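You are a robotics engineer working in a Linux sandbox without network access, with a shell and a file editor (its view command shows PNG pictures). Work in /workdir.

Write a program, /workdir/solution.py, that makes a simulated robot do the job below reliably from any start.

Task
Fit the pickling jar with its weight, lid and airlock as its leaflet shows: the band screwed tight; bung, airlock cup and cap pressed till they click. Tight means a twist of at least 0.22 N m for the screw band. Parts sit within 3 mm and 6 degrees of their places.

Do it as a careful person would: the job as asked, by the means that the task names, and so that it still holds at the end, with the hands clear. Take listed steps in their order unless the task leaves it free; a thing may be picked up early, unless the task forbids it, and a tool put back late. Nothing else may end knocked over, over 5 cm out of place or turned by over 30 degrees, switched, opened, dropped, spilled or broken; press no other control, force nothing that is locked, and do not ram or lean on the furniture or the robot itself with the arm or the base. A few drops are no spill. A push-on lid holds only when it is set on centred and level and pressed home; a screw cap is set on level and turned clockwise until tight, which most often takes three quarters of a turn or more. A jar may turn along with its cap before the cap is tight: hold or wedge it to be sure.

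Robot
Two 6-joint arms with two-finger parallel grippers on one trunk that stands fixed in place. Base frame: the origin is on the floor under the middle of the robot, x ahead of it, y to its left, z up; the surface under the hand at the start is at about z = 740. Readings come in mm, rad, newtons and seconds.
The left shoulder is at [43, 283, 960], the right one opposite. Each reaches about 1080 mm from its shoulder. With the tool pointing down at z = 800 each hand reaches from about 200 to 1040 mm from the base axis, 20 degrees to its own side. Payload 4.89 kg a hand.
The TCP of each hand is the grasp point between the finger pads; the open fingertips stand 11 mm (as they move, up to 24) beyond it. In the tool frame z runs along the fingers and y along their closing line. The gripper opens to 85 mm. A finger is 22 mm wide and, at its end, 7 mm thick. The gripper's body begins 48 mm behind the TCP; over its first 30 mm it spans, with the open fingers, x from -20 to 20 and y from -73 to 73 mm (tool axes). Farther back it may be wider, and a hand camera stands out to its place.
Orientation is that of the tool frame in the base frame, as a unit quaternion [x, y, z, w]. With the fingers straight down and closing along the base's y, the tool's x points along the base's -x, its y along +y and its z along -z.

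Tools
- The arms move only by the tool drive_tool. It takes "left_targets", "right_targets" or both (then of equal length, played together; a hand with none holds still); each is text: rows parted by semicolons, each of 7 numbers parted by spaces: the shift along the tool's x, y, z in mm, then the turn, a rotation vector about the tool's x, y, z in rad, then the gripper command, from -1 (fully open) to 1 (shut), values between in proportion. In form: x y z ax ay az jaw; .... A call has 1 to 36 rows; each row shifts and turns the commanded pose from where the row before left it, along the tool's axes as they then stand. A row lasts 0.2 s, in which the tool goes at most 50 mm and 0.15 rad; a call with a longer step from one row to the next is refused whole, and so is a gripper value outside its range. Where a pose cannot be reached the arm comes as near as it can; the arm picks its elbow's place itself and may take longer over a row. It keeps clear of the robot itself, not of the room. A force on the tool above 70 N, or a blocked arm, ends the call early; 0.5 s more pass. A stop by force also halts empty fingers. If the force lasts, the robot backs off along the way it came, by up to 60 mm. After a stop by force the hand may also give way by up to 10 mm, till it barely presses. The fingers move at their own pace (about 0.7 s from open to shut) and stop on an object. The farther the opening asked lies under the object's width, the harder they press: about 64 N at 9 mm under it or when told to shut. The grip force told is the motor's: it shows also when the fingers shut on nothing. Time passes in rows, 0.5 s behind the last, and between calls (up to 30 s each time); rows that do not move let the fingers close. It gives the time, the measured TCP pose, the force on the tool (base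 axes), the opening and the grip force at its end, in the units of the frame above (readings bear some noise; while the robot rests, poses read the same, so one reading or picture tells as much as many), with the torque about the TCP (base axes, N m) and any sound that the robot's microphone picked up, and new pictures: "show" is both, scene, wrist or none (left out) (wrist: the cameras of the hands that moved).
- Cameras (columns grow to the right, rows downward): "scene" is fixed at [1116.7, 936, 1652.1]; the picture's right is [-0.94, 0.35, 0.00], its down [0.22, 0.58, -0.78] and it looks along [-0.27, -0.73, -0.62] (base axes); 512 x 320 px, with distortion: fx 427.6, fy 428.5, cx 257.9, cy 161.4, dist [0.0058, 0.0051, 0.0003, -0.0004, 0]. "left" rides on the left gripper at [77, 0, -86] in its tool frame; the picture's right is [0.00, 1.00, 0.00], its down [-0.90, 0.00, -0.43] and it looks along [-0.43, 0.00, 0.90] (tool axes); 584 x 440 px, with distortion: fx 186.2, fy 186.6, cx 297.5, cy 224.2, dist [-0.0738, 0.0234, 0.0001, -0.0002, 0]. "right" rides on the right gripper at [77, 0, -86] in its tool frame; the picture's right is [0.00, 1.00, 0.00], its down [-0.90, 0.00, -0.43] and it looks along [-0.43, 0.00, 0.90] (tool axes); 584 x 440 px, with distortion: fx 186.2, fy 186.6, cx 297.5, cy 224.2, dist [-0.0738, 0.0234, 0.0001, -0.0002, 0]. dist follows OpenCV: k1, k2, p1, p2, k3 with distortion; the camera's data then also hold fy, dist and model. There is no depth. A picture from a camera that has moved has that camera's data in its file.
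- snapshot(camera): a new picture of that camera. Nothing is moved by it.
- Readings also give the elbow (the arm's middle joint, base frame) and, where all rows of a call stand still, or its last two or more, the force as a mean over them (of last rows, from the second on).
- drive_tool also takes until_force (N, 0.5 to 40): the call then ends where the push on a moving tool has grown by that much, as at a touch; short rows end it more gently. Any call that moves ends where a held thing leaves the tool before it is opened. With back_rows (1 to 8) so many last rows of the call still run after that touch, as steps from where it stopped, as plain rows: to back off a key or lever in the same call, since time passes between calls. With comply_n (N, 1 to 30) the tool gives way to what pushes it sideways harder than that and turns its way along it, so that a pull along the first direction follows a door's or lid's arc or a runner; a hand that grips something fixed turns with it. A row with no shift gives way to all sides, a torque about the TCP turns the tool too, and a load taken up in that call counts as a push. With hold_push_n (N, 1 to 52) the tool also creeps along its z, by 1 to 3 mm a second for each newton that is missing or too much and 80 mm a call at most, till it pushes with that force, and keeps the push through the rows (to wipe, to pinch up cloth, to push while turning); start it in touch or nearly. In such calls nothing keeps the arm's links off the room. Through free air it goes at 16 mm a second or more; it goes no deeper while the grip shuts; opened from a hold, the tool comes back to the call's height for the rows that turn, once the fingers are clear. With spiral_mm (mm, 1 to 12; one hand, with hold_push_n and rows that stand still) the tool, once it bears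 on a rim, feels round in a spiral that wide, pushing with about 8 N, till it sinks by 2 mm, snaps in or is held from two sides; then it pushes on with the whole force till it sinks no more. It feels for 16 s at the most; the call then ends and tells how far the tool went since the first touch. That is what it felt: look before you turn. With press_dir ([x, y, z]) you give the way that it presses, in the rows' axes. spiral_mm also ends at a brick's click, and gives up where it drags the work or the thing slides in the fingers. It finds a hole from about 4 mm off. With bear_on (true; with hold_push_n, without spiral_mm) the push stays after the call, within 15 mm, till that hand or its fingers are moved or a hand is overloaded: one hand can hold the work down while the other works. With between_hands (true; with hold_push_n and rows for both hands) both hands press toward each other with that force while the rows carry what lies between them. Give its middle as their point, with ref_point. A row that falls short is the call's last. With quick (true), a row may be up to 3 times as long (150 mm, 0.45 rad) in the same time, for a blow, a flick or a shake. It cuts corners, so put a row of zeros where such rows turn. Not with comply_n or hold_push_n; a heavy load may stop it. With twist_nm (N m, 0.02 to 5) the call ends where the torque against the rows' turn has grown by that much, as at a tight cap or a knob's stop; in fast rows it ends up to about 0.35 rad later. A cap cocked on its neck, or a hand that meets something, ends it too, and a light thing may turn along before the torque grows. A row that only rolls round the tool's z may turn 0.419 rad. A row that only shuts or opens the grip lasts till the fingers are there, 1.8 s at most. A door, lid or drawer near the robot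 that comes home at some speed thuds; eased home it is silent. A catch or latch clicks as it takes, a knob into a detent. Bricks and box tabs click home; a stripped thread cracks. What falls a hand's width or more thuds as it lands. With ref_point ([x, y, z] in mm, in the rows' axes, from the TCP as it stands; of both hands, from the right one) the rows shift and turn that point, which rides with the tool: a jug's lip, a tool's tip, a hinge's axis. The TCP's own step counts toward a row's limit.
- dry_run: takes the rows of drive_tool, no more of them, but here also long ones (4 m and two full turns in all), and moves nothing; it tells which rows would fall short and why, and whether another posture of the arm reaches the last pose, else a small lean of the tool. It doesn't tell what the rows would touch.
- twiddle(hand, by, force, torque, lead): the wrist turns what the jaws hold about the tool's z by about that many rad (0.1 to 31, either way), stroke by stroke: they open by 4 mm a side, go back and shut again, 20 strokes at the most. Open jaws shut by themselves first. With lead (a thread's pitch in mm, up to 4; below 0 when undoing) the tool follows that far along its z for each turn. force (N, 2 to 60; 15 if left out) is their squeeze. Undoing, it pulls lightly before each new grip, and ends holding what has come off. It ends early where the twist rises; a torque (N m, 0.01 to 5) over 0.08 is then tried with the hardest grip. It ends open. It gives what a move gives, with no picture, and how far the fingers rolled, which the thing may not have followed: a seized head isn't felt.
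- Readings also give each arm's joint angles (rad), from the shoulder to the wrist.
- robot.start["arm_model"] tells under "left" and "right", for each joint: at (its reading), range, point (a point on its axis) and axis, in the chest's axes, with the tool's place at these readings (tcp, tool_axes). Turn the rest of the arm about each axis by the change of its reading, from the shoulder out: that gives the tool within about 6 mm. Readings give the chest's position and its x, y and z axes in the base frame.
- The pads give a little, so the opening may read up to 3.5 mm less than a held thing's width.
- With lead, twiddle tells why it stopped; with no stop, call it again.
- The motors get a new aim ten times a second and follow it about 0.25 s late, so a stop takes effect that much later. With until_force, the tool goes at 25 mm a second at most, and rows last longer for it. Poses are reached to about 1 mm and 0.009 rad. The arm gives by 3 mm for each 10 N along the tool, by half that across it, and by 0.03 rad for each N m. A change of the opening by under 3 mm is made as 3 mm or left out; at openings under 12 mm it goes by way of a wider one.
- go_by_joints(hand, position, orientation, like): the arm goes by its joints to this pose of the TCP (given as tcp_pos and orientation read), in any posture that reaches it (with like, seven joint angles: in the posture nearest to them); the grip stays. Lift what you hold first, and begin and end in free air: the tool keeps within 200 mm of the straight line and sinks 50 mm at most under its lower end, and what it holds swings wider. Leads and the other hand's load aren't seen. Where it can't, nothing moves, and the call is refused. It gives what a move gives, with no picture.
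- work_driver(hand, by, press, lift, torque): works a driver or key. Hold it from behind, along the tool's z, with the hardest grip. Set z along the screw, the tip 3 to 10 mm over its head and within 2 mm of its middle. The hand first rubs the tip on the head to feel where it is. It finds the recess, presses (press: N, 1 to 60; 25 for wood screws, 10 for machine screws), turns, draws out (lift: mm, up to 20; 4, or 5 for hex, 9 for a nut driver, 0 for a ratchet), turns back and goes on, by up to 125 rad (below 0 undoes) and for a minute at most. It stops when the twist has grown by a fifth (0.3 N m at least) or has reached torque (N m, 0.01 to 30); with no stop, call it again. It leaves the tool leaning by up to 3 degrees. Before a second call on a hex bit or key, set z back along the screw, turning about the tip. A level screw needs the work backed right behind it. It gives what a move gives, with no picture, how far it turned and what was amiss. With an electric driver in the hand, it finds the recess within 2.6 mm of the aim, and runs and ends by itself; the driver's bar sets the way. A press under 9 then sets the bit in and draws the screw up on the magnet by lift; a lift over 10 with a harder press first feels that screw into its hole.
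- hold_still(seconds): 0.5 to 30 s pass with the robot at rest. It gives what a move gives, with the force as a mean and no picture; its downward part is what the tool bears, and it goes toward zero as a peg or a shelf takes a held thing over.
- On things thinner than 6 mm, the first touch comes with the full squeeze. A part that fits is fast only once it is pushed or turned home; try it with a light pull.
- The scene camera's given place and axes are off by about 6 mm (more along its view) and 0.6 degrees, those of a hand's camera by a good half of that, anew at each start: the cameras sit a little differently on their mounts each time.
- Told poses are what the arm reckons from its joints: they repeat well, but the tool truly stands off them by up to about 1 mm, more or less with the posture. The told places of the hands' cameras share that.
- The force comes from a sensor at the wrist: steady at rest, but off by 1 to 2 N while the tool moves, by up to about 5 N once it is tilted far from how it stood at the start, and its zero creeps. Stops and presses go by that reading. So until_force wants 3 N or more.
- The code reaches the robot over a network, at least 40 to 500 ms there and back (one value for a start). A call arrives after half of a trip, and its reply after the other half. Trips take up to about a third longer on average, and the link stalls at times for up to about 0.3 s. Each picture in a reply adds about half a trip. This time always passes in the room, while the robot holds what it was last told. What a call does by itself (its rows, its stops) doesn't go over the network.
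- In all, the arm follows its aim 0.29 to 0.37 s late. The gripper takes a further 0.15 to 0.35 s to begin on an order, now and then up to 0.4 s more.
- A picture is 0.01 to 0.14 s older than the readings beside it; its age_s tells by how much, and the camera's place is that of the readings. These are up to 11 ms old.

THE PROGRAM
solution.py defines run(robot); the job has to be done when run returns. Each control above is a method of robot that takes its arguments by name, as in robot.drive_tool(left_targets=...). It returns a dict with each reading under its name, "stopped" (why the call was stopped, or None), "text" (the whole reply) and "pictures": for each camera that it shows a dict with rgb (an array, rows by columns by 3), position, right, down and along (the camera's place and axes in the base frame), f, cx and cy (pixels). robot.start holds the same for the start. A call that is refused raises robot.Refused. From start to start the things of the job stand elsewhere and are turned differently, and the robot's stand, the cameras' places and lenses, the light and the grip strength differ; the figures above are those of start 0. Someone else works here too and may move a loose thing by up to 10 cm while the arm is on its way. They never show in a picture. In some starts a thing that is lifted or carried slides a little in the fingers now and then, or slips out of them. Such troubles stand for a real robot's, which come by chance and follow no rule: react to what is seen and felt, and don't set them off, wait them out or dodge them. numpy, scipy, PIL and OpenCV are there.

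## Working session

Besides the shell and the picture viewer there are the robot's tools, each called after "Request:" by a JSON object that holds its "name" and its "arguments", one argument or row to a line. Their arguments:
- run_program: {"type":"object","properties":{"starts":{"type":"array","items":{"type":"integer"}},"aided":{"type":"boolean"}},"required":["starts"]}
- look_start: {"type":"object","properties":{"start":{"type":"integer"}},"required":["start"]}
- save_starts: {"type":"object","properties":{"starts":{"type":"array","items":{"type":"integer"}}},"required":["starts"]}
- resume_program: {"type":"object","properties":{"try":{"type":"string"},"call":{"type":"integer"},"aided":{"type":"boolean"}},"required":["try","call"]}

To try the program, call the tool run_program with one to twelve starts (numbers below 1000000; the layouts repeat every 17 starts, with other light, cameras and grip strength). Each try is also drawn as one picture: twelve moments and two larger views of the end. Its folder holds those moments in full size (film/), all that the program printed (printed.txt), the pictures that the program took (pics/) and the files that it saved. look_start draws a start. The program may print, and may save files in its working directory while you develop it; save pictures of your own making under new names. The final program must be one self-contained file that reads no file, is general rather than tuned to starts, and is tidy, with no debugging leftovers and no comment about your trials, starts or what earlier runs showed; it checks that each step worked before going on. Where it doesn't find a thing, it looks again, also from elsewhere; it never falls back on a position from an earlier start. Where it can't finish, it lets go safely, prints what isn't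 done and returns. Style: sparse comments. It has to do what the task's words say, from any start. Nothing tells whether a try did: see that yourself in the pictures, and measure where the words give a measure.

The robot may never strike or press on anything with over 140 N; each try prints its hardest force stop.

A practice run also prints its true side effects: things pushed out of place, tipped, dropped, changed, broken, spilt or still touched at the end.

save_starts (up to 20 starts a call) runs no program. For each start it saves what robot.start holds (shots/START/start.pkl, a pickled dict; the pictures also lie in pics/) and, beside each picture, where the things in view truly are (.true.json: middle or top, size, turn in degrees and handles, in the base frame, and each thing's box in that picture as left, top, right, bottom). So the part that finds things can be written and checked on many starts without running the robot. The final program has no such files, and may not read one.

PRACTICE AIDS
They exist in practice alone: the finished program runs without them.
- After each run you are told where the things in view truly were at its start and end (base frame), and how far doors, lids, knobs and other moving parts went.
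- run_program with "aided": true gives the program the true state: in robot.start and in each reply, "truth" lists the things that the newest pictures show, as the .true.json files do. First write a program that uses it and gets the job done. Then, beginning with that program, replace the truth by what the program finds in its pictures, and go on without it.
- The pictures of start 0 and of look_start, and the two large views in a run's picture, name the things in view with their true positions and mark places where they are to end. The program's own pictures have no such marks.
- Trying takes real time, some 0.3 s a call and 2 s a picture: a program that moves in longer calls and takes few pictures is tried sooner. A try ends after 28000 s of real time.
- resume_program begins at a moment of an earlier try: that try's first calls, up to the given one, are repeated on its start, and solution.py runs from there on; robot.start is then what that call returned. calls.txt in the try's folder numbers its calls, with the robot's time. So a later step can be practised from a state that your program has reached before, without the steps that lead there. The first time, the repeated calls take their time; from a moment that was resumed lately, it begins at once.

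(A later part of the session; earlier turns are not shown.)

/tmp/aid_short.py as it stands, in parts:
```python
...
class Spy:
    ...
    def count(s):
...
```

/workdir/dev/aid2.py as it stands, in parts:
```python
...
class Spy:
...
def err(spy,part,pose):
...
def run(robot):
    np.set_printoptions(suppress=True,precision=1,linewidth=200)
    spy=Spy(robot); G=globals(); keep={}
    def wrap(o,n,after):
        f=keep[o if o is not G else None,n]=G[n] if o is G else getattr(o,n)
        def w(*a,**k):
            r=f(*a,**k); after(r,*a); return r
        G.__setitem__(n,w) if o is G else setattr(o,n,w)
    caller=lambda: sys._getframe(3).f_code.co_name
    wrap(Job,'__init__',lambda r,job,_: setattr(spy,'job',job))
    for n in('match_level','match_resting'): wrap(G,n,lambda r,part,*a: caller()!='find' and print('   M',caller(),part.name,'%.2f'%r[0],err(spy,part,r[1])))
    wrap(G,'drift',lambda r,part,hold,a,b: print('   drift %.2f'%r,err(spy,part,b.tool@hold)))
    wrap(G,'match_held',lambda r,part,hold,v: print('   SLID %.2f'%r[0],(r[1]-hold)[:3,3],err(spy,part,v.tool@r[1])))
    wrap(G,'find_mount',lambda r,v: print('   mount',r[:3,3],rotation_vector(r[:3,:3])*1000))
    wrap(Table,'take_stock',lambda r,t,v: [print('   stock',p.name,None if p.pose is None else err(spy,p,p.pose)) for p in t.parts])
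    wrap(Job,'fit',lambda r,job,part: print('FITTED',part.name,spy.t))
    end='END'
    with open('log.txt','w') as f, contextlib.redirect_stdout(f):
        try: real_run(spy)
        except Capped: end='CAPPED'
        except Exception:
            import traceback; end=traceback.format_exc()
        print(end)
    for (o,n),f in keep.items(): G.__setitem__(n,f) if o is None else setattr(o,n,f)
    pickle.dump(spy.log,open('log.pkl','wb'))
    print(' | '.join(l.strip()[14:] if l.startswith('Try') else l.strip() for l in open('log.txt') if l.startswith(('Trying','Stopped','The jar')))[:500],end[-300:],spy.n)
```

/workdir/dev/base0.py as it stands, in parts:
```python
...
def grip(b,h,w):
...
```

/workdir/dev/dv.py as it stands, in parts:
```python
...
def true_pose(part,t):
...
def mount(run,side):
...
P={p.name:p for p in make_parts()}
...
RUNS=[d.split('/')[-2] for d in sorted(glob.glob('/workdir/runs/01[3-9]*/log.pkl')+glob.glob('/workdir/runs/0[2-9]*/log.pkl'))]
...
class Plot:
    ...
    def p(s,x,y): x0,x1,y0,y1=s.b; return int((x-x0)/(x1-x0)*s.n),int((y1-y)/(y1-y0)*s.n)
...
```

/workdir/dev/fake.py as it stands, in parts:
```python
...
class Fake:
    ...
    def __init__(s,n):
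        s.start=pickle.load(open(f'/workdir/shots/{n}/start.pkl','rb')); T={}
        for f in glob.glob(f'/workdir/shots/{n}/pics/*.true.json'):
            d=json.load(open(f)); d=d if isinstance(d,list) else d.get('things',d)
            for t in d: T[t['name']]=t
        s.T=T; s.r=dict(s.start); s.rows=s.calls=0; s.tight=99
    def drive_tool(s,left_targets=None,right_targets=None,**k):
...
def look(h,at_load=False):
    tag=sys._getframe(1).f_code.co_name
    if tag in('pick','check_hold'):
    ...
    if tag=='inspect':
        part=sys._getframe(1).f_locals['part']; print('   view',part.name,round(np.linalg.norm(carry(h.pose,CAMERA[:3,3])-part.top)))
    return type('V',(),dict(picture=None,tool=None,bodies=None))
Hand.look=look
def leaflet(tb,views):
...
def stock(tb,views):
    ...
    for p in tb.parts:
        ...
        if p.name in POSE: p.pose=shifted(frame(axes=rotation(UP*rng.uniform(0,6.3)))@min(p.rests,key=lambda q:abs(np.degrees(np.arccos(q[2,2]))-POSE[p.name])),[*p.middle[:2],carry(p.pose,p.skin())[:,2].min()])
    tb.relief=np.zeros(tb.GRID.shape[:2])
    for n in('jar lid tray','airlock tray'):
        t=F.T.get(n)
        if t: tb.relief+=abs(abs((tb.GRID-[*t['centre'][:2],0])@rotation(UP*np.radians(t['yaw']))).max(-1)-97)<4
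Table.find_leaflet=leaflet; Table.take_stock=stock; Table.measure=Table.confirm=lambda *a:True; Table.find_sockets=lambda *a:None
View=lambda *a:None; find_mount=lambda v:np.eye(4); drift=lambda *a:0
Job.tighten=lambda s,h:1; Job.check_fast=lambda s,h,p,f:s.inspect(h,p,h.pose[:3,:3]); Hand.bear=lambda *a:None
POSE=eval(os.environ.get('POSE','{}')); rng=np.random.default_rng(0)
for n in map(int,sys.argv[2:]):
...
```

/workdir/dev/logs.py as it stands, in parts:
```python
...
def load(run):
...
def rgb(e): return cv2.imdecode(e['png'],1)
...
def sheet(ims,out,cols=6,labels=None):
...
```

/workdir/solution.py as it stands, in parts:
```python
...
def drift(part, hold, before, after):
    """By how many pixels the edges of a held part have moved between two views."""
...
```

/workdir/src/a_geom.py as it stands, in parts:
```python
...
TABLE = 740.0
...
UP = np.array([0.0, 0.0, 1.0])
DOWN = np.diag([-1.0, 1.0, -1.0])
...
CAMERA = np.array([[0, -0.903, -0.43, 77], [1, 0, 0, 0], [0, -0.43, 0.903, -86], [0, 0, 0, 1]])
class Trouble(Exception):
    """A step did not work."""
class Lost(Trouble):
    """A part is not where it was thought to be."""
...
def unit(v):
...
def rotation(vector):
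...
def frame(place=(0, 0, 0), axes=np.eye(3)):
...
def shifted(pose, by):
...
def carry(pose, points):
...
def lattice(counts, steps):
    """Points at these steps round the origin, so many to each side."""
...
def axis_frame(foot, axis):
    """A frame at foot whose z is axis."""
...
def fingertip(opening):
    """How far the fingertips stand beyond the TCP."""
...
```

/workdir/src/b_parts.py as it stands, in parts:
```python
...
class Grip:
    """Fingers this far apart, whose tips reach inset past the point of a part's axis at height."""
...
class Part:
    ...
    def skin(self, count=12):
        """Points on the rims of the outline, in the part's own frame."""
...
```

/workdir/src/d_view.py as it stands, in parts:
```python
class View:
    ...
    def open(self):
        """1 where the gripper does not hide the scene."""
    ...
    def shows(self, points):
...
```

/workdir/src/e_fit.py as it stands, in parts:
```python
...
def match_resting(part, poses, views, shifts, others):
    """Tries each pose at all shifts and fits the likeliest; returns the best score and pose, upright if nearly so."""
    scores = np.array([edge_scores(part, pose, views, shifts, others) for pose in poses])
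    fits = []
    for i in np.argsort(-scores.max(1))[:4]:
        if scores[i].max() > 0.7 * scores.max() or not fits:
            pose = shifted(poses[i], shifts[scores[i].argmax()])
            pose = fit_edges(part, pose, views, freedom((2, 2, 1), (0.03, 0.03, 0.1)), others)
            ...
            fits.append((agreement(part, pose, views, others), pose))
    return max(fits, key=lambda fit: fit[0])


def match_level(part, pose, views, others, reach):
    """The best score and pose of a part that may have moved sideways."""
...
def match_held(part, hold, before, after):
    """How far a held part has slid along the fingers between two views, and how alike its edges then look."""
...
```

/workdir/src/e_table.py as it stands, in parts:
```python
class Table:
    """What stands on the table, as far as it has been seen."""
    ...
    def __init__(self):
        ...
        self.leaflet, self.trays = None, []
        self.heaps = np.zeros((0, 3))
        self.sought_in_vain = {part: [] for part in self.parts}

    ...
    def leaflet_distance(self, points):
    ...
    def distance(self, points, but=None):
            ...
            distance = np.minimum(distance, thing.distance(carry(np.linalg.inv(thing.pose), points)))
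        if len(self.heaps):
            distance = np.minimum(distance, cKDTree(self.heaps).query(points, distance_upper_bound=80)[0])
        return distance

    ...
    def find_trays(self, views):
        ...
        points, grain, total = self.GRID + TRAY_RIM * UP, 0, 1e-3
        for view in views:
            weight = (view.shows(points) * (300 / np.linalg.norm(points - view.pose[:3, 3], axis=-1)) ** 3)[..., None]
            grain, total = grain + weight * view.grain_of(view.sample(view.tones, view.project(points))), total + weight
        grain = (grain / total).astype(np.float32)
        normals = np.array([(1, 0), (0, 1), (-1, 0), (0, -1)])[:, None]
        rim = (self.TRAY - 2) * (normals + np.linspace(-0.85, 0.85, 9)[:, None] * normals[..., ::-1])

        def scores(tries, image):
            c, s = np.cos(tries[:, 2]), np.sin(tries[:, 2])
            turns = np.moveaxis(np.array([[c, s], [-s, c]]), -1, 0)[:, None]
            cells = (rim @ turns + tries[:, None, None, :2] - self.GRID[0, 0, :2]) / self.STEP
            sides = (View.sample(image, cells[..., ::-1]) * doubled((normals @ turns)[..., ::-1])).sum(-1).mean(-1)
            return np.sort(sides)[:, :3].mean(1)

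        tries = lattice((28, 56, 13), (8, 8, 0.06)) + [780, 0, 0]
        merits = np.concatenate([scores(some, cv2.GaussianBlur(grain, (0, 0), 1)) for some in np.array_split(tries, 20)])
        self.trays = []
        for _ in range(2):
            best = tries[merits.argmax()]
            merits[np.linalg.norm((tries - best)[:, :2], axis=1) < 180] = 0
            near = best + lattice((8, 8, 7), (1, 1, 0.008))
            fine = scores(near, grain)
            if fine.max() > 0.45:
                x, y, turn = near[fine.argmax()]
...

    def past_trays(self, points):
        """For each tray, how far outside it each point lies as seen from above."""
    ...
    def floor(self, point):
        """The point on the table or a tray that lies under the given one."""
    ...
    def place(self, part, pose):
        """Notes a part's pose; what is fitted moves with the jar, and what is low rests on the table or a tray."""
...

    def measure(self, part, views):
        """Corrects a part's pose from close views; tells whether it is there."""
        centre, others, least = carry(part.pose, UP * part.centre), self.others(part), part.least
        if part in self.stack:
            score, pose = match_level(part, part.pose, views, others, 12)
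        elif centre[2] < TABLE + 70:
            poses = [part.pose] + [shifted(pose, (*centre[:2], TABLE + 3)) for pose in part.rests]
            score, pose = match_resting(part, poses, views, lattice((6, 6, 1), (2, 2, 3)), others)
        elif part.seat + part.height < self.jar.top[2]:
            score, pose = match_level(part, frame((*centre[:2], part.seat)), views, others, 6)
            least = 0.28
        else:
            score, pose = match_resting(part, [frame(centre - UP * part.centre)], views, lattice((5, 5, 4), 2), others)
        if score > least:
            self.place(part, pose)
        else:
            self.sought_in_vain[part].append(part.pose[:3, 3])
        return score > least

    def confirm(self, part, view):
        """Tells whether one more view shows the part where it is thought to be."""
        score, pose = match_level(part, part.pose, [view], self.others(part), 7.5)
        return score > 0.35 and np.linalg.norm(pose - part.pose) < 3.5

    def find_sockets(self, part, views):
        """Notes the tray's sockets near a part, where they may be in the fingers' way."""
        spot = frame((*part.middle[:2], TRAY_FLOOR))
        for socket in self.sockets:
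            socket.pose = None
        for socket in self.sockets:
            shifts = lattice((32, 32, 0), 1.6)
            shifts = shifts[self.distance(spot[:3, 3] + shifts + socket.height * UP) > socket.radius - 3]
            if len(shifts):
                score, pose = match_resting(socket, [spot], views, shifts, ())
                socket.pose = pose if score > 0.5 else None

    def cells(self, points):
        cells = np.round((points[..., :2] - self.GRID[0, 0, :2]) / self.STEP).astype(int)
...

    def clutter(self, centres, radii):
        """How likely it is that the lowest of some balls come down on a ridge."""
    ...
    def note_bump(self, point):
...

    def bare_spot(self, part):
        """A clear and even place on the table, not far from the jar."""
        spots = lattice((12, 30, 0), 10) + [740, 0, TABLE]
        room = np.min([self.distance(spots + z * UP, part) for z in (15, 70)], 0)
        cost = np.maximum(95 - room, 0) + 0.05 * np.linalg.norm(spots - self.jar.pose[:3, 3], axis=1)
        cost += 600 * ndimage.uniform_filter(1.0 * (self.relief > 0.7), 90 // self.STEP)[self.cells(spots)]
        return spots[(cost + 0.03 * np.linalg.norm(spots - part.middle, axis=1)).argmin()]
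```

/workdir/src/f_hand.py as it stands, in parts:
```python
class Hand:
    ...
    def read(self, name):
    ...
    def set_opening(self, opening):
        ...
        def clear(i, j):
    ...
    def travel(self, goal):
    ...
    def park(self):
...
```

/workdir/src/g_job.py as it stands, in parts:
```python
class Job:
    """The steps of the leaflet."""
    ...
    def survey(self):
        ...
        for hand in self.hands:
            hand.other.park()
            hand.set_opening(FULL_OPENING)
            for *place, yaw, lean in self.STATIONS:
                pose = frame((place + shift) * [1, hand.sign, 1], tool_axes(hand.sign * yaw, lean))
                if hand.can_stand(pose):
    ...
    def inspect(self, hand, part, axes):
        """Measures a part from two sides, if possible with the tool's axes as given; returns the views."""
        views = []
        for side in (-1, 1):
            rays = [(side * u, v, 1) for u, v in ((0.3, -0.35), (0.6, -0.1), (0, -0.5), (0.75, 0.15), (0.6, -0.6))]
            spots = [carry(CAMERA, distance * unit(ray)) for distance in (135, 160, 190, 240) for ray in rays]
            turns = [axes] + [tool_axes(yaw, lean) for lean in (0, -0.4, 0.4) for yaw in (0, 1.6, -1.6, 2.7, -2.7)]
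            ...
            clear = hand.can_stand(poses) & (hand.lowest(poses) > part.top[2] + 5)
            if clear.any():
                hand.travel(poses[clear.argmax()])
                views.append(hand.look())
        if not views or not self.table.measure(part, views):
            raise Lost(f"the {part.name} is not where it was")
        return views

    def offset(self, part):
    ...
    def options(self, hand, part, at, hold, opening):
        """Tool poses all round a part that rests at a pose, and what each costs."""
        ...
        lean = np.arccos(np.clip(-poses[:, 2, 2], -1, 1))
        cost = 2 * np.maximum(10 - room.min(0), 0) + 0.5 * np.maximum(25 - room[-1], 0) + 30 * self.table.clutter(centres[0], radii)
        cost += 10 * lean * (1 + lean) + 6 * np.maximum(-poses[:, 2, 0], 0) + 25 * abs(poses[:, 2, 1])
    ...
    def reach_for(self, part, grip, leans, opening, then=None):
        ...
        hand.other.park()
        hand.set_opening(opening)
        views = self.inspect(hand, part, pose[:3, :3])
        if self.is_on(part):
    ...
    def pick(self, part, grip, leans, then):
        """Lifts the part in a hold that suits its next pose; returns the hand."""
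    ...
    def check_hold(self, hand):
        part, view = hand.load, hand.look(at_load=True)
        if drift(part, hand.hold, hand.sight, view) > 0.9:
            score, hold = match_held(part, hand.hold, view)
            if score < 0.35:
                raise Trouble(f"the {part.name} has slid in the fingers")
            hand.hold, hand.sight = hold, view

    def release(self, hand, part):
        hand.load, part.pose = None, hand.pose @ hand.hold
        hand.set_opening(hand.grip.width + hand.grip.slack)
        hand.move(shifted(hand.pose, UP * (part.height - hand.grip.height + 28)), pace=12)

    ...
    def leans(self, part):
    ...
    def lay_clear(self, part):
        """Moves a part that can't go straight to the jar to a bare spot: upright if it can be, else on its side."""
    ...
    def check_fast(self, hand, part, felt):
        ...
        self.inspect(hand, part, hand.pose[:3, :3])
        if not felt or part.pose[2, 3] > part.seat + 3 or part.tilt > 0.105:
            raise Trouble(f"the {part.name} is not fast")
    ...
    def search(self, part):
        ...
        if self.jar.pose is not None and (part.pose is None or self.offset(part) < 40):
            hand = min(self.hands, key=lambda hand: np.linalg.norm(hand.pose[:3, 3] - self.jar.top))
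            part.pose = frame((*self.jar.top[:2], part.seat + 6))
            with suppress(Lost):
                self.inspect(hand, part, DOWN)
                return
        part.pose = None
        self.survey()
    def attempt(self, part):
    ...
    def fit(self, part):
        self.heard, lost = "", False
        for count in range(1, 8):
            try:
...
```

```bash
cd /workdir && cp /tmp/e_table_draft.py src/e_table.py && python3 - <<'P'
import re
def sub(f,a,b):
    s=open(f).read(); assert s.count(a)==1,(f,a,s.count(a)); open(f,'w').write(s.replace(a,b))
f='src/e_table.py'; s=open(f).read()
i=s.index('    def measure('); j=s.index('    def find_sockets(')
s=s[:i]+'''    def measure(self, part, views):
        """Corrects a part's pose from close views; returns its pose as seen, or None if it is not there."""
        centre, others, least = carry(part.pose, UP * part.centre), self.others(part), part.least
        if part in self.stack:
            score, pose = match_level(part, part.pose, views, others, 12)
        elif centre[2] < TABLE + 70:
            poses = [part.pose] + [shifted(pose, self.floor(centre)) for pose in part.rests]
            score, pose = match_resting(part, poses, views, lattice((6, 6, 1), (2, 2, 3)), others)
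        else:
            if part.seat + part.height < self.jar.top[2]:
                (score, pose), least = match_level(part, frame((*centre[:2], part.seat)), views, others, 6), 0.28
            else:
                score, pose = match_resting(part, [frame(centre - UP * part.centre)], views, lattice((5, 5, 4), 2), others)
            if score < part.least + 0.1:
                astray = self.match_on_jar(part, views)
                if astray[0] > max(score, part.least) + 0.13:
                    score, pose = astray
        if score < least:
            self.sought_in_vain[part].append(part.pose[:3, 3])
            return None
        self.place(part, pose)
        return pose

    def match_on_jar(self, part, views):
        """The best score and pose of a part that may have come to rest anywhere on the jar."""
        top = max((fitted.top for fitted in self.stack), key=lambda top: top[2])
        poses = [shifted(pose, top) for pose in part.rests] + [frame((*top[:2], z)) for z in np.arange(part.entered, top[2], 5)]
        return match_resting(part, poses, views, lattice((12, 12, 0), 2.4), self.others(part))

    def confirm(self, part, view):
        """Tells whether one more view shows the part where it is thought to be, unless the gripper hides it."""
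        if view.shows(carry(part.pose, part.skin())).mean() < 0.5:
            return True
        score, pose = match_level(part, part.pose, [view], self.others(part), 7.5)
        return score > 0.35 and np.linalg.norm(pose - part.pose) < 3.5

'''+s[j:]
i=s.index('    def cells(')
s=s[:i]+'''    def bare_spot(self, part):
        """A clear place on the table, not far from the jar."""
        spots = lattice((12, 30, 0), 10) + [740, 0, TABLE]
        room = np.min([self.distance(spots + z * UP, part) for z in (15, 70)], 0)
        cost = np.maximum(95 - room, 0) + 0.05 * np.linalg.norm(spots - self.jar.pose[:3, 3], axis=1)
        return self.floor(spots[(cost + 0.03 * np.linalg.norm(spots - part.middle, axis=1)).argmin()])
'''
open(f,'w').write(s)
sub(f,"        self.heaps = np.zeros((0, 3))\n        self.sought","        self.heaps, self.bumps = [], []\n        self.sought")
sub(f,"""        if len(self.heaps):
            distance = np.minimum(distance, cKDTree(self.heaps).query(points, distance_upper_bound=80)[0])
""","""        for cloud in filter(len, (self.heaps, self.bumps)):
            distance = np.minimum(distance, cKDTree(cloud).query(points, distance_upper_bound=80)[0])
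""")
sub(f,"        self.heaps = np.zeros((0, 3))\n        self.find_trays","        self.heaps, self.bumps = [], []\n        self.find_trays")
f='src/e_fit.py'
sub(f,'''    fits = []
    for i in np.argsort(-scores.max(1))[:4]:
        if scores[i].max() > 0.7 * scores.max() or not fits:
''','''    favour, fits = 0.05, []
    scores += favour * (np.array(poses)[:, 2:3, 2] > 0.99)
    for i in np.argsort(-scores.max(1))[:4]:
        if scores[i].max() > 0.7 * scores.max() or not fits:
''')
sub(f,"    return max(fits, key=lambda fit: fit[0])\n","    return max(fits, key=lambda fit: fit[0] + favour * (fit[1][2, 2] > 0.99))\n")
sub(f,"returns the best score and pose, upright if nearly so.","returns the best score and pose, upright when in doubt.")
f='src/g_job.py'
sub(f,"""        views = []
        for side in (-1, 1):
""","""        hand.other.park()
        views = []
        for side in (-1, 1):
""")
sub(f,"""            if clear.any():
                hand.travel(poses[clear.argmax()])
                views.append(hand.look())
        if not views or not self.table.measure(part, views):
            raise Lost(f"the {part.name} is not where it was")
        return views
""","""            for view in views:
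                clear &= unit((poses @ CAMERA)[:, :3, 3] - part.top) @ unit(view.pose[:3, 3] - part.top) < np.cos(0.35)
            if clear.any():
                hand.travel(poses[clear.argmax()])
                views.append(hand.look())
        seen = self.table.measure(part, views) if views else None
        if seen is None:
            raise Lost(f"the {part.name} is not where it was")
        if len(views) > 1 and not part.clear:
            # A resting part's height is known, so what is seen of it trims the camera's place.
            hand.mount = shifted(hand.mount, 0.5 * carry(seen - part.pose, UP * part.centre)[2] * CAMERA[2, :3])
        return views

    def look_at(self, part):
        self.inspect(min(self.hands, key=lambda hand: np.linalg.norm(hand.arm.base - part.top)), part, DOWN)
""")
sub(f," + 30 * self.table.clutter(centres[0], radii)","")
sub(f,"""        hand.other.park()
        hand.set_opening(opening)
        views = self.inspect""","""        hand.set_opening(opening)
        views = self.inspect""")
sub(f,"""                for side in (-1, 1):
                    self.table.note_bump(carry(pose, (0, side * (hand.opening / 2 + 4), fingertip(hand.opening))))
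""","""                self.table.bumps += [carry(pose, (0, s * (hand.opening / 2 + 4), fingertip(hand.opening) - 2)) for s in (-1, 1)]
""")
sub(f,"""        part, view = hand.load, hand.look(at_load=True)
        if drift(part, hand.hold, hand.sight, view) > 0.9:
            score, hold = match_held(part, hand.hold, view)
            if score < 0.35:
                raise Trouble(f"the {part.name} has slid in the fingers")
            hand.hold, hand.sight = hold, view
""","""        \"\"\"Notes how far the load has slid along the fingers.\"\"\"
        part, view = hand.load, hand.look(at_load=True)
        slide, score = match_held(part, hand.hold, hand.sight, view)
        if score < 0.33:
            raise Trouble(f"the {part.name} has shifted in the fingers")
        if slide:
            hand.hold, hand.sight = shifted(hand.hold, slide * UP), view
""")
sub(f,"""        for _ in range(2):
            try:
                return self.pick(part, part.grip, self.leans(part), seat)
            except Cramped:
                self.lay_clear(part)
""","""        for remedy in (self.look_at, self.lay_clear, self.lay_clear):
            with suppress(Cramped):
                return self.pick(part, part.grip, self.leans(part), seat)
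            remedy(part)
""")
sub(f,"""        hand.load, part.pose = None, hand.pose @ hand.hold
        hand.set_opening(hand.grip.width + hand.grip.slack)
""","""        \"\"\"Opens only a little at first, so that the fingers guide the part as it settles.\"\"\"
        hand.load, part.pose = None, hand.pose @ hand.hold
        for play in (2.2, hand.grip.slack):
            hand.set_opening(hand.grip.width + play)
""")
sub(f,"part.pose[2, 3] > part.seat + 3 or","part.pose[2, 3] > part.seat + 5 or")
sub(f,"""            hand = min(self.hands, key=lambda hand: np.linalg.norm(hand.pose[:3, 3] - self.jar.top))
            part.pose = frame((*self.jar.top[:2], part.seat + 6))
            with suppress(Lost):
                self.inspect(hand, part, DOWN)
                return
""","""            part.pose = frame((*self.jar.top[:2], part.seat + 6))
            with suppress(Lost):
                return self.look_at(part)
""")
sub(f,"""        self.heard, lost = "", False
""","""        self.heard, self.table.bumps, lost = "", [], False
""")
P
grep -n "relief\|clutter\|drift\|note_bump" src/*.py; ls runs | tail -30; cat dev/t_slides.py; grep -h '"name"' -A0 shots/0/pics/000_scene.true.json | head -30
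```

```text
010_start6
011_start2
013_start102
013_start103
013_start111
014_start204
014_start205
014_start206
014_start207
014_start208
014_start209
014_start210
014_start211
014_start212
014_start213
014_start216
014_start218
015_start307
016_start306
016_start308
016_start312
016_start313
016_start315
016_start316
016_start317
016_start318
016_start319
016_start320
016_start321
016_start322
exec(open('/workdir/dev/dv.py').read())
n=0
for run in RUNS:
    if not run.startswith(tuple(sys.argv[1:])): continue
    ref=None
    for i,e in enumerate(load(run)):
        if not e.get('truth') or not e['side']: continue
        name=e.get('load') or (e['tag'].split()[1] if e['tag'].startswith('held') else None)
        if not name: continue
        t=truth(e,name)
        if not t: continue
        c=(np.linalg.inv(e['pose'])@[*t['centre'],1])[:3]
        if e['tag'].startswith('held'): ref=c; n+=1; last=e; continue
        if ref is not None and np.linalg.norm(c-ref)>1.9:
            print(run[-3:],i,e['tag'],name,'moved',(c-ref).round(1),'tilt',t['tilt'],'w',last['width'],e['width'],'lean %.0f'%np.degrees(angle_between(last['pose'][:3,2],-UP)),'%.0f'%np.degrees(angle_between(e['pose'][:3,2],-UP)),'t %.0f'%(e['t']-last['t'])); ref=c
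print(n,'picks')
{"time_s": 0.0, "things": [{"name": "pickling jar", "centre": [833.0, -32.0, 807.0], "size": [90.0, 90.0, 135.0], "yaw": 142.0, "tilt": 0, "foot_top_z": [740.0, 875.0], "box": [222, 147, 252, 194]}, {"name": "pickle follower", "centre": [839.0, -184.0, 766.0], "size": [44.0, 44.0, 41.0], "yaw": -67.0, "tilt": 0, "foot_top_z": [746.0, 787.0], "box": [216, 147, 228, 161]}, {"name": "stone weight", "centre": [732.0, -358.0, 753.0], "size": [42.0, 42.0, 26.0], "yaw": 22.0, "tilt": 0, "foot_top_z": [740.0, 766.0], "box": [230, 117, 242, 128]}, {"name": "pickling lid", "centre": [757.0, -179.0, 756.0], "size": [53.0, 53.0, 21.0], "yaw": 157.0, "tilt": 0, "foot_top_z": [746.0, 767.0], "box": [238, 145, 253, 156]}, {"name": "airlock bell", "centre": [828.0, 128.0, 766.0], "size": [24.0, 24.0, 41.0], "yaw": -126.0, "tilt": 0, "foot_top_z": [746.0, 787.0], "box": [252, 205, 261, 221]}, {"name": "screw band", "centre": [867.0, -277.0, 754.0], "size": [59.0, 59.0, 16.0], "yaw": 0.0, "tilt": 0, "foot_top_z": [746.0, 762.0], "box": [199, 135, 216, 148]}, {"name": "rubber bung", "centre": [905.0, 110.0, 756.0], "size": [25.0, 25.0, 21.0], "yaw": 129.0, "tilt": 0, "foot_top_z": [746.0, 767.0], "box": [225, 213, 234, 222]}, {"name": "airlock cup", "centre": [745.0, 214.0, 763.0], "size": [34.0, 34.0, 66.0], "yaw": -10.0, "tilt": 90, "foot_top_z": [743.0, 783.0], "box": [287, 215, 302, 236]}, {"name": "airlock cap", "centre": [991.0, 229.0, 746.0], "size": [40.0, 40.0, 13.0], "yaw": -130.0, "tilt": 0, "foot_top_z": [740.0, 753.0], "box": [204, 252, 220, 268]}, {"name": "pickling leaflet", "centre": [585.0, 43.0, 873.0], "size": [420.0, 193.0, 265.0], "yaw": 96.0, "tilt": 0, "foot_top_z": [740.0, 1005.0], "box": [263, 76, 391, 236]}, {"name": "jar lid tray", "centre": [820.0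, -230.0, 746.0], "size": [200.0, 200.0, 12.0], "yaw": 90.0, "tilt": 0, "foot_top_z": [740.0, 752.0], "box": [190, 127, 260, 172]}, {"name": "green t-shirt", "centre": [741.0, -512.0, 772.0], "corners": [[785.0, -413.0, 742.0], [641.0, -583.0, 743.0], [690.0, -613.0, 744.0], [858.0, -465.0, 748.0]], "top_z": 851.0, "own_corners": [[745.0, -591.0, 741.0], [737.0, -519.0, 741.0], [839.0, -463.0, 741.0], [664.0, -567.0, 741.0]], "lies_open": 0.21, "neck": [763.0, -428.0, 745.0], "box": [197, 79, 245, 120]}]}
```

```bash
cd /workdir && python3 - <<'P'
def sub(f,a,b):
    s=open(f).read(); assert s.count(a)==1,(f,a,s.count(a)); open(f,'w').write(s.replace(a,b))
f='dev/aid2.py'
sub(f,"""    wrap(G,'drift',lambda r,part,hold,a,b: print('   drift %.2f'%r,err(spy,part,b.tool@hold)))
    wrap(G,'match_held',lambda r,part,hold,v: print('   SLID %.2f'%r[0],(r[1]-hold)[:3,3],err(spy,part,v.tool@r[1])))
""","""    wrap(G,'match_held',lambda r,part,hold,a,v: print('   held %.2f %.2f'%r,err(spy,part,v.tool@shifted(hold,r[0]*UP))))
    wrap(Job,'inspect',lambda r,job,hand,part,axes: print('   insp',len(r),part.name,err(spy,part,part.pose),'mz %.1f'%(CAMERA[2,:3]@hand.mount[:3,3])))
""")
f='dev/fake.py'
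sub(f,"""        s.start=pickle.load(open(f'/workdir/shots/{n}/start.pkl','rb')); T={}
        for f in glob.glob(f'/workdir/shots/{n}/pics/*.true.json'):
            d=json.load(open(f)); d=d if isinstance(d,list) else d.get('things',d)
            for t in d: T[t['name']]=t
""","""        s.start=pickle.load(open(f'/workdir/shots/{n%17}/start.pkl','rb')); T={}
        for f in glob.glob(f'/workdir/shots/{n%17}/pics/*.true.json'):
            d=json.load(open(f)); d=d if isinstance(d,list) else d.get('things',d)
            for t in d: T[t['name']]=t
        if n>100: T=[e for e in load('start%d'%n) if e['tag']=='survey'][8]['all']
""")
s=open(f).read(); i=s.index("    tb.relief="); j=s.index("Table.find_leaflet=")
s=s[:i]+"""    for n in('jar lid tray','airlock tray'):
        t=F.T.get(n)
        if t:
            tb.trays.append(frame((*t['centre'][:2],0),rotation(UP*np.radians(t['yaw']))))
            if n=='airlock tray': tb.sockets[0].pose=tb.trays[-1]@frame((-48,-47,746)); tb.sockets[1].pose=tb.trays[-1]@frame((48,48,746))
        else: print('TROUBLE no',n)
"""+s[j:]
s=s.replace("Table.measure=Table.confirm=lambda *a:True;","Table.confirm=lambda *a:True; Table.measure=lambda tb,p,v:p.pose;").replace("drift=lambda *a:0","match_held=lambda *a:(0,1)")
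s=s.replace("dict(picture=None,tool=None,bodies=None)","dict(picture=None,tool=None,bodies=None,pose=h.pose@CAMERA)")
open(f,'w').write(s)
P
export OMP_NUM_THREADS=1 OPENBLAS_NUM_THREADS=1
(python3 dev/fake.py q 0 1 2 3 4 5 6 7 8 9 10 11 12 13 14 15 16 > /tmp/f1.txt 2>&1 &) ; timeout 500 python3 dev/fake.py q 306 308 312 313 315 316 317 318 319 320 321 322; cat /tmp/f1.txt
```

```text
306 rows 2247 calls 288 cpu 8 leaflet 99 20 picks 8 jar240 bung240 []
308 rows 1629 calls 279 cpu 6 leaflet 99 20 picks 8  []
312 rows 1572 calls 279 cpu 6 leaflet 97 20 picks 8  []
313 rows 1904 calls 279 cpu 6 leaflet 86 20 picks 8 jar240 jar240 jar240 jar240 bung240 []
315 rows 2000 calls 300 cpu 10 leaflet 76 20 picks 9 jar240 jar240 cup240 cup240 bell240 []
316 rows 1490 calls 251 cpu 8 leaflet 99 20 picks 7  ['no hand can get at the cup']
317 rows 1710 calls 281 cpu 8 leaflet 99 20 picks 8 bung240 cap240 []
318 rows 1753 calls 298 cpu 10 leaflet 99 20 picks 9 cup240 cup240 cup240 cup240 []
319 rows 1789 calls 298 cpu 9 leaflet 99 20 picks 9 cup240 cup240 []
320 rows 1987 calls 283 cpu 9 leaflet 86 20 picks 8 jar240 jar240 jar240 jar240 []
321 rows 1630 calls 279 cpu 9 leaflet 99 20 picks 8 bung240 []
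322 rows 1604 calls 279 cpu 8 leaflet 99 20 picks 8  []
```

```bash
cd /workdir && sleep 60; cat /tmp/f1.txt; export OMP_NUM_THREADS=1 OPENBLAS_NUM_THREADS=1; python3 - <<'P'
exec(open('/workdir/dev/dv.py').read())
for n in (306,315,316,318,319):
    L=load('start%d'%n); T=[e for e in L if e['tag']=='survey'][8]['all']
    t=T['airlock tray']; F=frame((*t['centre'][:2],0),rotation(UP*np.radians(t['yaw']))); c=true_pose(P['cup'],T['airlock cup']); l=np.linalg.inv(F)@c
    print(n,t['centre'],t['yaw'],T['airlock cup']['centre'],T['airlock cup']['tilt'],'foot',l[:3,3],'axis',l[:3,2],'world axis',c[:3,2])
L=load('start316'); I=[i for i,e in enumerate(L) if 'cup' in e['tag']][:4]; print([L[i]['tag'] for i in I])
sheet([rgb(L[i]) for i in I],'v/m1.png',2)
P
```

```text
0 rows 2186 calls 287 cpu 6 leaflet 99 20 picks 8 jar240 bung240 ['no airlock tray']
1 rows 1684 calls 281 cpu 7 leaflet 99 20 picks 8 bung240 cup240 []
2 rows 1629 calls 279 cpu 7 leaflet 99 20 picks 8  []
3 rows 1681 calls 279 cpu 6 leaflet 99 20 picks 8 bung240 bung240 []
4 rows 1707 calls 279 cpu 5 leaflet 81 20 picks 8 cup240 []
5 rows 1549 calls 279 cpu 6 leaflet 99 20 picks 8  []
6 rows 1572 calls 279 cpu 6 leaflet 97 20 picks 8  []
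7 rows 1904 calls 279 cpu 6 leaflet 86 20 picks 8 jar240 jar240 jar240 jar240 bung240 ['no jar lid tray']
8 rows 1618 calls 279 cpu 5 leaflet 99 20 picks 8 bung240 []
9 rows 2000 calls 300 cpu 8 leaflet 76 20 picks 9 jar240 jar240 cup240 cup240 bell240 []
10 rows 1490 calls 251 cpu 7 leaflet 99 20 picks 7  ['no hand can get at the cup']
11 rows 1710 calls 281 cpu 7 leaflet 99 20 picks 8 bung240 cap240 []
12 rows 1753 calls 298 cpu 8 leaflet 99 20 picks 9 cup240 cup240 cup240 cup240 []
13 rows 1620 calls 279 cpu 6 leaflet 99 20 picks 8  ['no airlock tray']
14 rows 1987 calls 283 cpu 6 leaflet 86 20 picks 8 jar240 jar240 jar240 jar240 []
15 rows 1630 calls 279 cpu 6 leaflet 99 20 picks 8 bung240 []
16 rows 1604 calls 279 cpu 6 leaflet 99 20 picks 8  []
306 [820.0, 170.0, 751.0] 90.0 [745.0, 214.0, 763.0] 90 foot [ 76.7   69.23 763.  ] axis [-0.98  0.17  0.  ] world axis [-0.17 -0.98  0.  ]
315 [820.0, 270.0, 751.0] 90.0 [679.0, 240.0, 757.0] 90 foot [-63.19 140.42 757.  ] axis [1.   0.02 0.  ] world axis [-0.02  1.    0.  ]
316 [770.0, 185.0, 751.0] 89.0 [895.0, 166.0, 757.0] 90 foot [  16.34 -127.05  757.  ] axis [-1.    0.05  0.  ] world axis [-0.07 -1.    0.  ]
318 [770.0, 170.0, 751.0] 90.0 [640.0, 61.0, 757.0] 90 foot [-138.31  114.41  757.  ] axis [0.88 0.47 0.  ] world axis [-0.47  0.88  0.  ]
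319 [770.0, 220.0, 751.0] 90.0 [700.0, 287.0, 763.0] 90 foot [ 51.41  99.31 763.  ] axis [ 0.47 -0.88  0.  ] world axis [0.88 0.47 0.  ]
['inspect cup', 'inspect cup', 'approach cup', 'inspect cup']
```

View /workdir/v/m1.png

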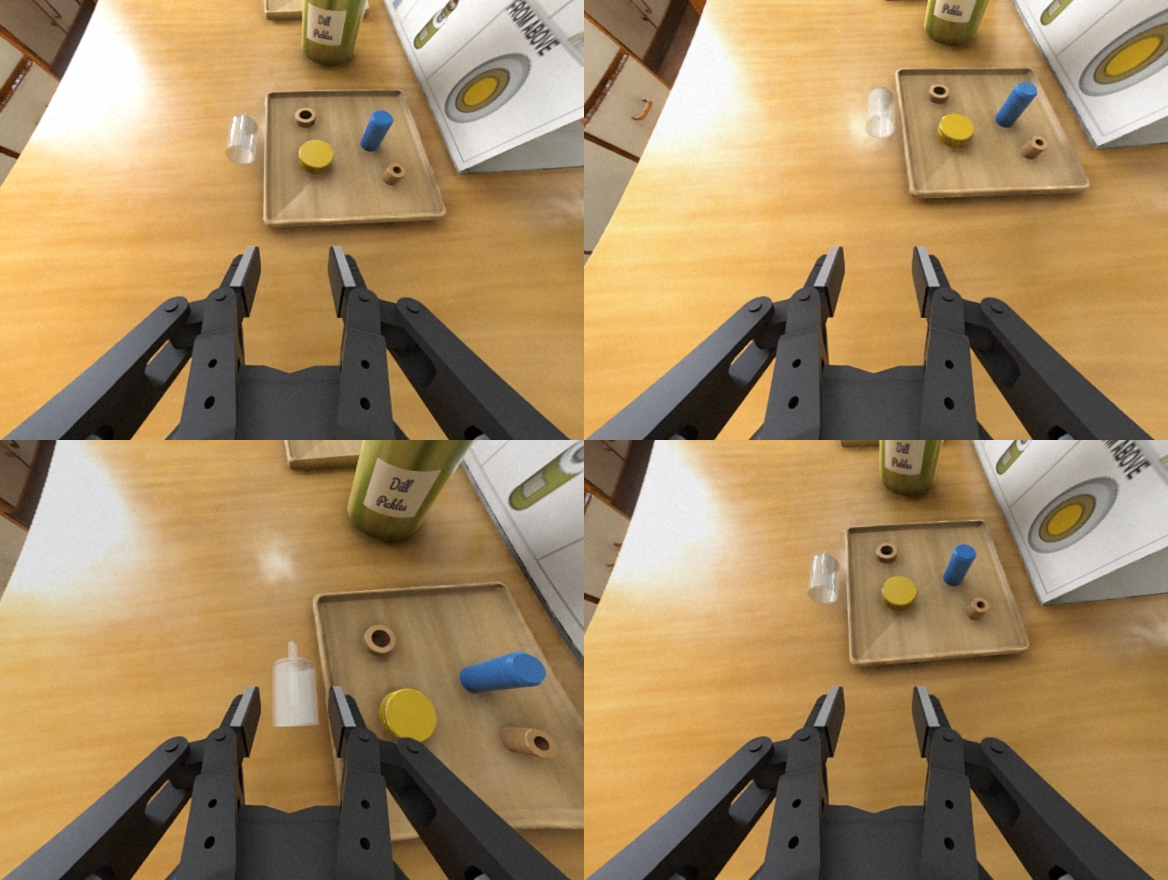

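```bash
cd /workdir && export OMP_NUM_THREADS=1 OPENBLAS_NUM_THREADS=1; python3 - <<'P'
exec(open('/workdir/dev/dv.py').read())
for run in RUNS:
    L=load(run); T=[e for e in L if e['tag']=='survey'][8]['all']; c=true_pose(P['cup'],T['airlock cup'])
    E=[e for e in L if e['tag']=='approach cup']
    if E: print(run,T['airlock cup']['yaw'],T['airlock cup']['tilt'],c[:3,2],E[0]['poses']['cup'][:3,2],E[0]['poses']['cup'][:3,3])
P
```

```text
Traceback (most recent call last):
  File "<stdin>", line 3, in <module>
IndexError: list index out of range
```

```bash
cd /workdir && export OMP_NUM_THREADS=1 OPENBLAS_NUM_THREADS=1; python3 - <<'P'
exec(open('/workdir/dev/dv.py').read())
for run in RUNS[3:]:
    L=load(run); T=[e for e in L if e['tag']=='survey'][:9][-1]['all']; c=true_pose(P['cup'],T['airlock cup'])
    E=[e for e in L if e['tag']=='approach cup']
    if E and 'poses' in E[0]: print(run,int(run[-3:])%17,T['airlock cup']['yaw'],T['airlock cup']['tilt'],c[:3,2],E[0]['poses']['cup'][:3,2],E[0]['poses']['cup'][:3,3])
P
```

```text
016_start308 2 -1.0 90 [-0.02 -1.    0.  ] [-1.   -0.03  0.02] [668.62 177.58 762.55]
016_start312 6 48.0 0 [0. 0. 1.] [0. 0. 1.] [627.23 234.37 746.  ]
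016_start313 7 -1.0 0 [0. 0. 1.] [0. 0. 1.] [860.98 185.49 746.  ]
016_start315 9 -179.0 90 [-0.02  1.    0.  ] [-0.    1.    0.03] [678.87 205.47 756.35]
016_start316 10 -4.0 90 [-0.07 -1.    0.  ] [0.11 0.99 0.04] [890.27 132.08 753.08]
016_start317 11 -88.0 90 [-1.   -0.03  0.  ] [ 1.    0.04 -0.  ] [664.05 117.48 763.29]
016_start318 12 -152.0 90 [-0.47  0.88  0.  ] [-0.46  0.88 -0.05] [656.87  31.62 760.13]
016_start319 13 118.0 90 [0.88 0.47 0.  ] [ 0.88  0.47 -0.01] [669.6  271.46 751.98]
016_start320 14 1.0 90 [ 0.02 -1.    0.  ] [ 0.03 -1.    0.02] [811.54 276.95 762.66]
016_start321 15 -153.0 90 [-0.45  0.89  0.  ] [0.9  0.43 0.05] [651.87 272.46 761.96]
016_start322 16 -36.0 90 [-0.59 -0.81  0.  ] [0.25 0.97 0.01] [631.09  39.16 762.89]
```

```bash
cd /workdir && export OMP_NUM_THREADS=1 OPENBLAS_NUM_THREADS=1; cat > dev/mc.py <<'P'
"""Random resting poses of one part: how often can the planner fetch it?  usage: mc.py part tilt count seed"""
import sys; name,tilt,count,seed=sys.argv[1],*map(int,sys.argv[2:5]); sys.argv=sys.argv[:1]+['q']
exec(open('/workdir/dev/fake.py').read())
rng=np.random.default_rng(seed); res=[]
for k in range(count):
    n=int(rng.choice([306,308,312,313,315,316,317,318,319,320,321,322,1,3,4,5,8])); F=Fake(n); j=F.job=Job(F); out=io.StringIO(); tb=j.table
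    with contextlib.redirect_stdout(out):
        leaflet(tb,0); stock(tb,[]); part=next(p for p in j.parts if p.name==name)
        for p in j.parts[:j.parts.index(part)]: tb.stack.append(p)
        tb.place(j.jar,j.jar.pose); home=part.middle
        while True:
            a,r=rng.uniform(0,6.3),rng.uniform(0,100); spot=tb.floor(home+[r*np.cos(a),r*np.sin(a),0])
            pose=frame(spot,rotation(UP*rng.uniform(0,6.3)))@min(part.rests,key=lambda q:abs(np.degrees(np.arccos(q[2,2]))-tilt))
            pts=carry(pose,part.skin(24)); pts=np.vstack([pts,(pts[:-24]+pts[24:])/2])
            if tb.distance(pts,part).min()>1.5 and len({tb.floor(q)[2] for q in pts})==1: break
        part.pose=pose
        for h in j.hands: h.park()
        try: j.attempt(part); r='ok'
        except Trouble as e: r=str(e)
    picks=sum('pick' in l for l in out.getvalue().splitlines()); res.append((r,picks))
    if r!='ok': print(n,r,'picks',picks,pose[:3,3].round(),pose[:3,2].round(2),'past',np.round(tb.past_trays(pose[:3,3])),'leaf',tb.leaflet_distance(pose[:3,3]).round(),'near',tb.distance(pts,part).min().round(),flush=True)
import collections; print(collections.Counter(res))
P
(python3 dev/mc.py cup 90 100 1 > /tmp/m1.txt 2>&1 &); python3 dev/mc.py cup 90 100 2; sleep 10; cat /tmp/m1.txt
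```

```text
306 no hand can get at the cup picks 0 [689. 200. 757.] [-0.05  1.    0.  ] past [330.  31.] leaf 28.0 near 7.0
4 no hand can get at the cup picks 0 [980. 193. 757.] [ 0.64 -0.77  0.  ] past [273.  55.] leaf 292.0 near 53.0
316 no hand can get at the cup picks 0 [930. 178. 757.] [0.95 0.3  0.  ] past [308.  60.] leaf 275.0 near 59.0
316 no hand can get at the cup picks 0 [913. 172. 757.] [0.73 0.68 0.  ] past [302.  43.] leaf 260.0 near 41.0
306 no hand can get at the cup picks 0 [832. 222. 763.] [-0.92  0.38  0.  ] past [352. -48.] leaf 160.0 near 5.0
306 no hand can get at the cup picks 0 [718. 327. 757.] [-0.32 -0.95  0.  ] past [457.  57.] leaf 88.0 near 8.0
Counter({('ok', 1): 89, ('no hand can get at the cup', 0): 6, ('ok', 2): 5})
4 no hand can get at the cup picks 0 [1024.  166.  757.] [0.51 0.86 0.  ] past [246.  99.] leaf 329.0 near 94.0
4 no hand can get at the cup picks 0 [946. 200. 757.] [1.   0.04 0.  ] past [280.  22.] leaf 263.0 near 22.0
316 no hand can get at the cup picks 0 [913.  84. 757.] [0.99 0.14 0.  ] past [214.  44.] leaf 260.0 near 44.0
320 no hand can get at the cup picks 0 [834. 206. 763.] [-0.76  0.65  0.  ] past [334. -64.] leaf 170.0 near 6.0
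316 no hand can get at the cup picks 0 [924. 115. 757.] [0.74 0.67 0.  ] past [245.  55.] leaf 270.0 near 53.0
306 no hand can get at the cup picks 0 [799. 167. 763.] [-0.92 -0.39  0.  ] past [297. -79.] leaf 126.0 near 9.0
315 no hand can get at the cup picks 0 [671. 160. 757.] [ 0.99 -0.12  0.  ] past [190.  49.] leaf 12.0 near 2.0
316 no hand can get at the cup picks 0 [873. 178. 757.] [ 0.99 -0.15  0.  ] past [308.   3.] leaf 224.0 near 3.0
306 no hand can get at the cup picks 0 [746. 261. 763.] [-0.08 -1.    0.  ] past [391.  -9.] leaf 87.0 near 3.0
4 no hand can get at the cup picks 0 [950. 134. 757.] [0.97 0.24 0.  ] past [214.  27.] leaf 262.0 near 26.0
4 no hand can get at the cup picks 0 [949. 284. 757.] [ 0.83 -0.55  0.  ] past [364.  23.] leaf 272.0 near 21.0
316 no hand can get at the cup picks 0 [889. 258. 757.] [ 0.13 -0.99  0.  ] past [388.  18.] leaf 241.0 near 4.0
306 no hand can get at the cup picks 0 [706. 194. 757.] [-0.42  0.91  0.  ] past [324.  14.] leaf 43.0 near 3.0
4 no hand can get at the cup picks 0 [976. 186. 757.] [ 0.76 -0.65  0.  ] past [266.  52.] leaf 289.0 near 50.0
316 no hand can get at the cup picks 0 [875. 215. 757.] [ 0.76 -0.65  0.  ] past [345.   5.] leaf 226.0 near 4.0
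Counter({('ok', 1): 74, ('no hand can get at the cup', 0): 15, ('ok', 2): 11})
```

```bash
cd /workdir && export OMP_NUM_THREADS=1 OPENBLAS_NUM_THREADS=1; cat > /tmp/dbg.py <<'P'
import sys; sys.argv=sys.argv[:1]+['q']
exec(open('/workdir/dev/fake.py').read())
def setup(n,foot,ax):
    global F
    F=Fake(n); j=F.job=Job(F); tb=j.table
    leaflet(tb,0); stock(tb,[]); part=j.cup
    for p in j.parts[:j.parts.index(part)]: tb.stack.append(p)
    tb.place(j.jar,j.jar.pose); part.pose=axis_frame(foot,ax)
    for h in j.hands: h.park()
    return j,tb,part
for case in [(316,[930,178,757],[.95,.3,0]),(4,[1024,166,757],[.51,.86,0]),(316,[889,258,757],[.13,-.99,0])]:
    j,tb,part=setup(*case); g=Grip(7.4,4,5); spot=tb.bare_spot(part); print('spot',spot,'jar',j.jar.top,'leaf',tb.leaflet[:3,3])
    lying=[p for p in part.rests if abs(p[2,2])<.8]; print(len(lying),sorted({round(p[2,2],2) for p in lying}))
    for h in j.hands:
        for lean in(-90,90,-135,135):
            print(h.side,lean,j.options(h,part,part.pose,g.hold(lean),18.4)[1].min().round(),[j.options(h,part,shifted(q,spot),g.hold(lean),12.4)[1].min().round() for q in lying[::4]])
P
python3 /tmp/dbg.py
```

```text
   stations 0
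spot [ 770. -230.  746.] jar [762. -29. 875.] leaf [534.  17. 740.]
24 [np.float64(0.0)]
left -90 9.0 [np.float64(inf), np.float64(inf), np.float64(inf), np.float64(inf), np.float64(inf), np.float64(inf)]
left 90 8.0 [np.float64(inf), np.float64(inf), np.float64(inf), np.float64(inf), np.float64(inf), np.float64(inf)]
left -135 17.0 [np.float64(inf), np.float64(inf), np.float64(inf), np.float64(inf), np.float64(inf), np.float64(inf)]
left 135 inf [np.float64(inf), np.float64(inf), np.float64(inf), np.float64(inf), np.float64(inf), np.float64(inf)]
right -90 inf [np.float64(16.0), np.float64(3.0), np.float64(2.0), np.float64(1.0), np.float64(1.0), np.float64(2.0)]
right 90 inf [np.float64(1.0), np.float64(1.0), np.float64(2.0), np.float64(23.0), np.float64(3.0), np.float64(2.0)]
right -135 inf [np.float64(inf), np.float64(17.0), np.float64(16.0), np.float64(inf), np.float64(21.0), np.float64(inf)]
right 135 inf [np.float64(inf), np.float64(inf), np.float64(inf), np.float64(inf), np.float64(inf), np.float64(inf)]
   stations 0
spot [ 820. -180.  746.] jar [747.  -3. 875.] leaf [576.  19. 740.]
24 [np.float64(0.0)]
left -90 24.0 [np.float64(inf), np.float64(inf), np.float64(inf), np.float64(inf), np.float64(inf), np.float64(inf)]
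left 90 24.0 [np.float64(inf), np.float64(inf), np.float64(inf), np.float64(inf), np.float64(inf), np.float64(inf)]
left -135 inf [np.float64(inf), np.float64(inf), np.float64(inf), np.float64(inf), np.float64(inf), np.float64(inf)]
left 135 inf [np.float64(inf), np.float64(inf), np.float64(inf), np.float64(inf), np.float64(inf), np.float64(inf)]
right -90 inf [np.float64(16.0), np.float64(3.0), np.float64(2.0), np.float64(2.0), np.float64(2.0), np.float64(2.0)]
right 90 inf [np.float64(1.0), np.float64(1.0), np.float64(2.0), np.float64(16.0), np.float64(3.0), np.float64(2.0)]
right -135 inf [np.float64(inf), np.float64(17.0), np.float64(16.0), np.float64(inf), np.float64(inf), np.float64(inf)]
right 135 inf [np.float64(inf), np.float64(inf), np.float64(inf), np.float64(inf), np.float64(inf), np.float64(inf)]
   stations 0
spot [ 770. -230.  746.] jar [762. -29. 875.] leaf [534.  17. 740.]
24 [np.float64(0.0)]
left -90 18.0 [np.float64(inf), np.float64(inf), np.float64(inf), np.float64(inf), np.float64(inf), np.float64(inf)]
left 90 17.0 [np.float64(inf), np.float64(inf), np.float64(inf), np.float64(inf), np.float64(inf), np.float64(inf)]
left -135 36.0 [np.float64(inf), np.float64(inf), np.float64(inf), np.float64(inf), np.float64(inf), np.float64(inf)]
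left 135 inf [np.float64(inf), np.float64(inf), np.float64(inf), np.float64(inf), np.float64(inf), np.float64(inf)]
right -90 inf [np.float64(16.0), np.float64(3.0), np.float64(2.0), np.float64(1.0), np.float64(1.0), np.float64(2.0)]
right 90 inf [np.float64(1.0), np.float64(1.0), np.float64(2.0), np.float64(23.0), np.float64(3.0), np.float64(2.0)]
right -135 inf [np.float64(inf), np.float64(17.0), np.float64(16.0), np.float64(inf), np.float64(21.0), np.float64(inf)]
right 135 inf [np.float64(inf), np.float64(inf), np.float64(inf), np.float64(inf), np.float64(inf), np.float64(inf)]
```

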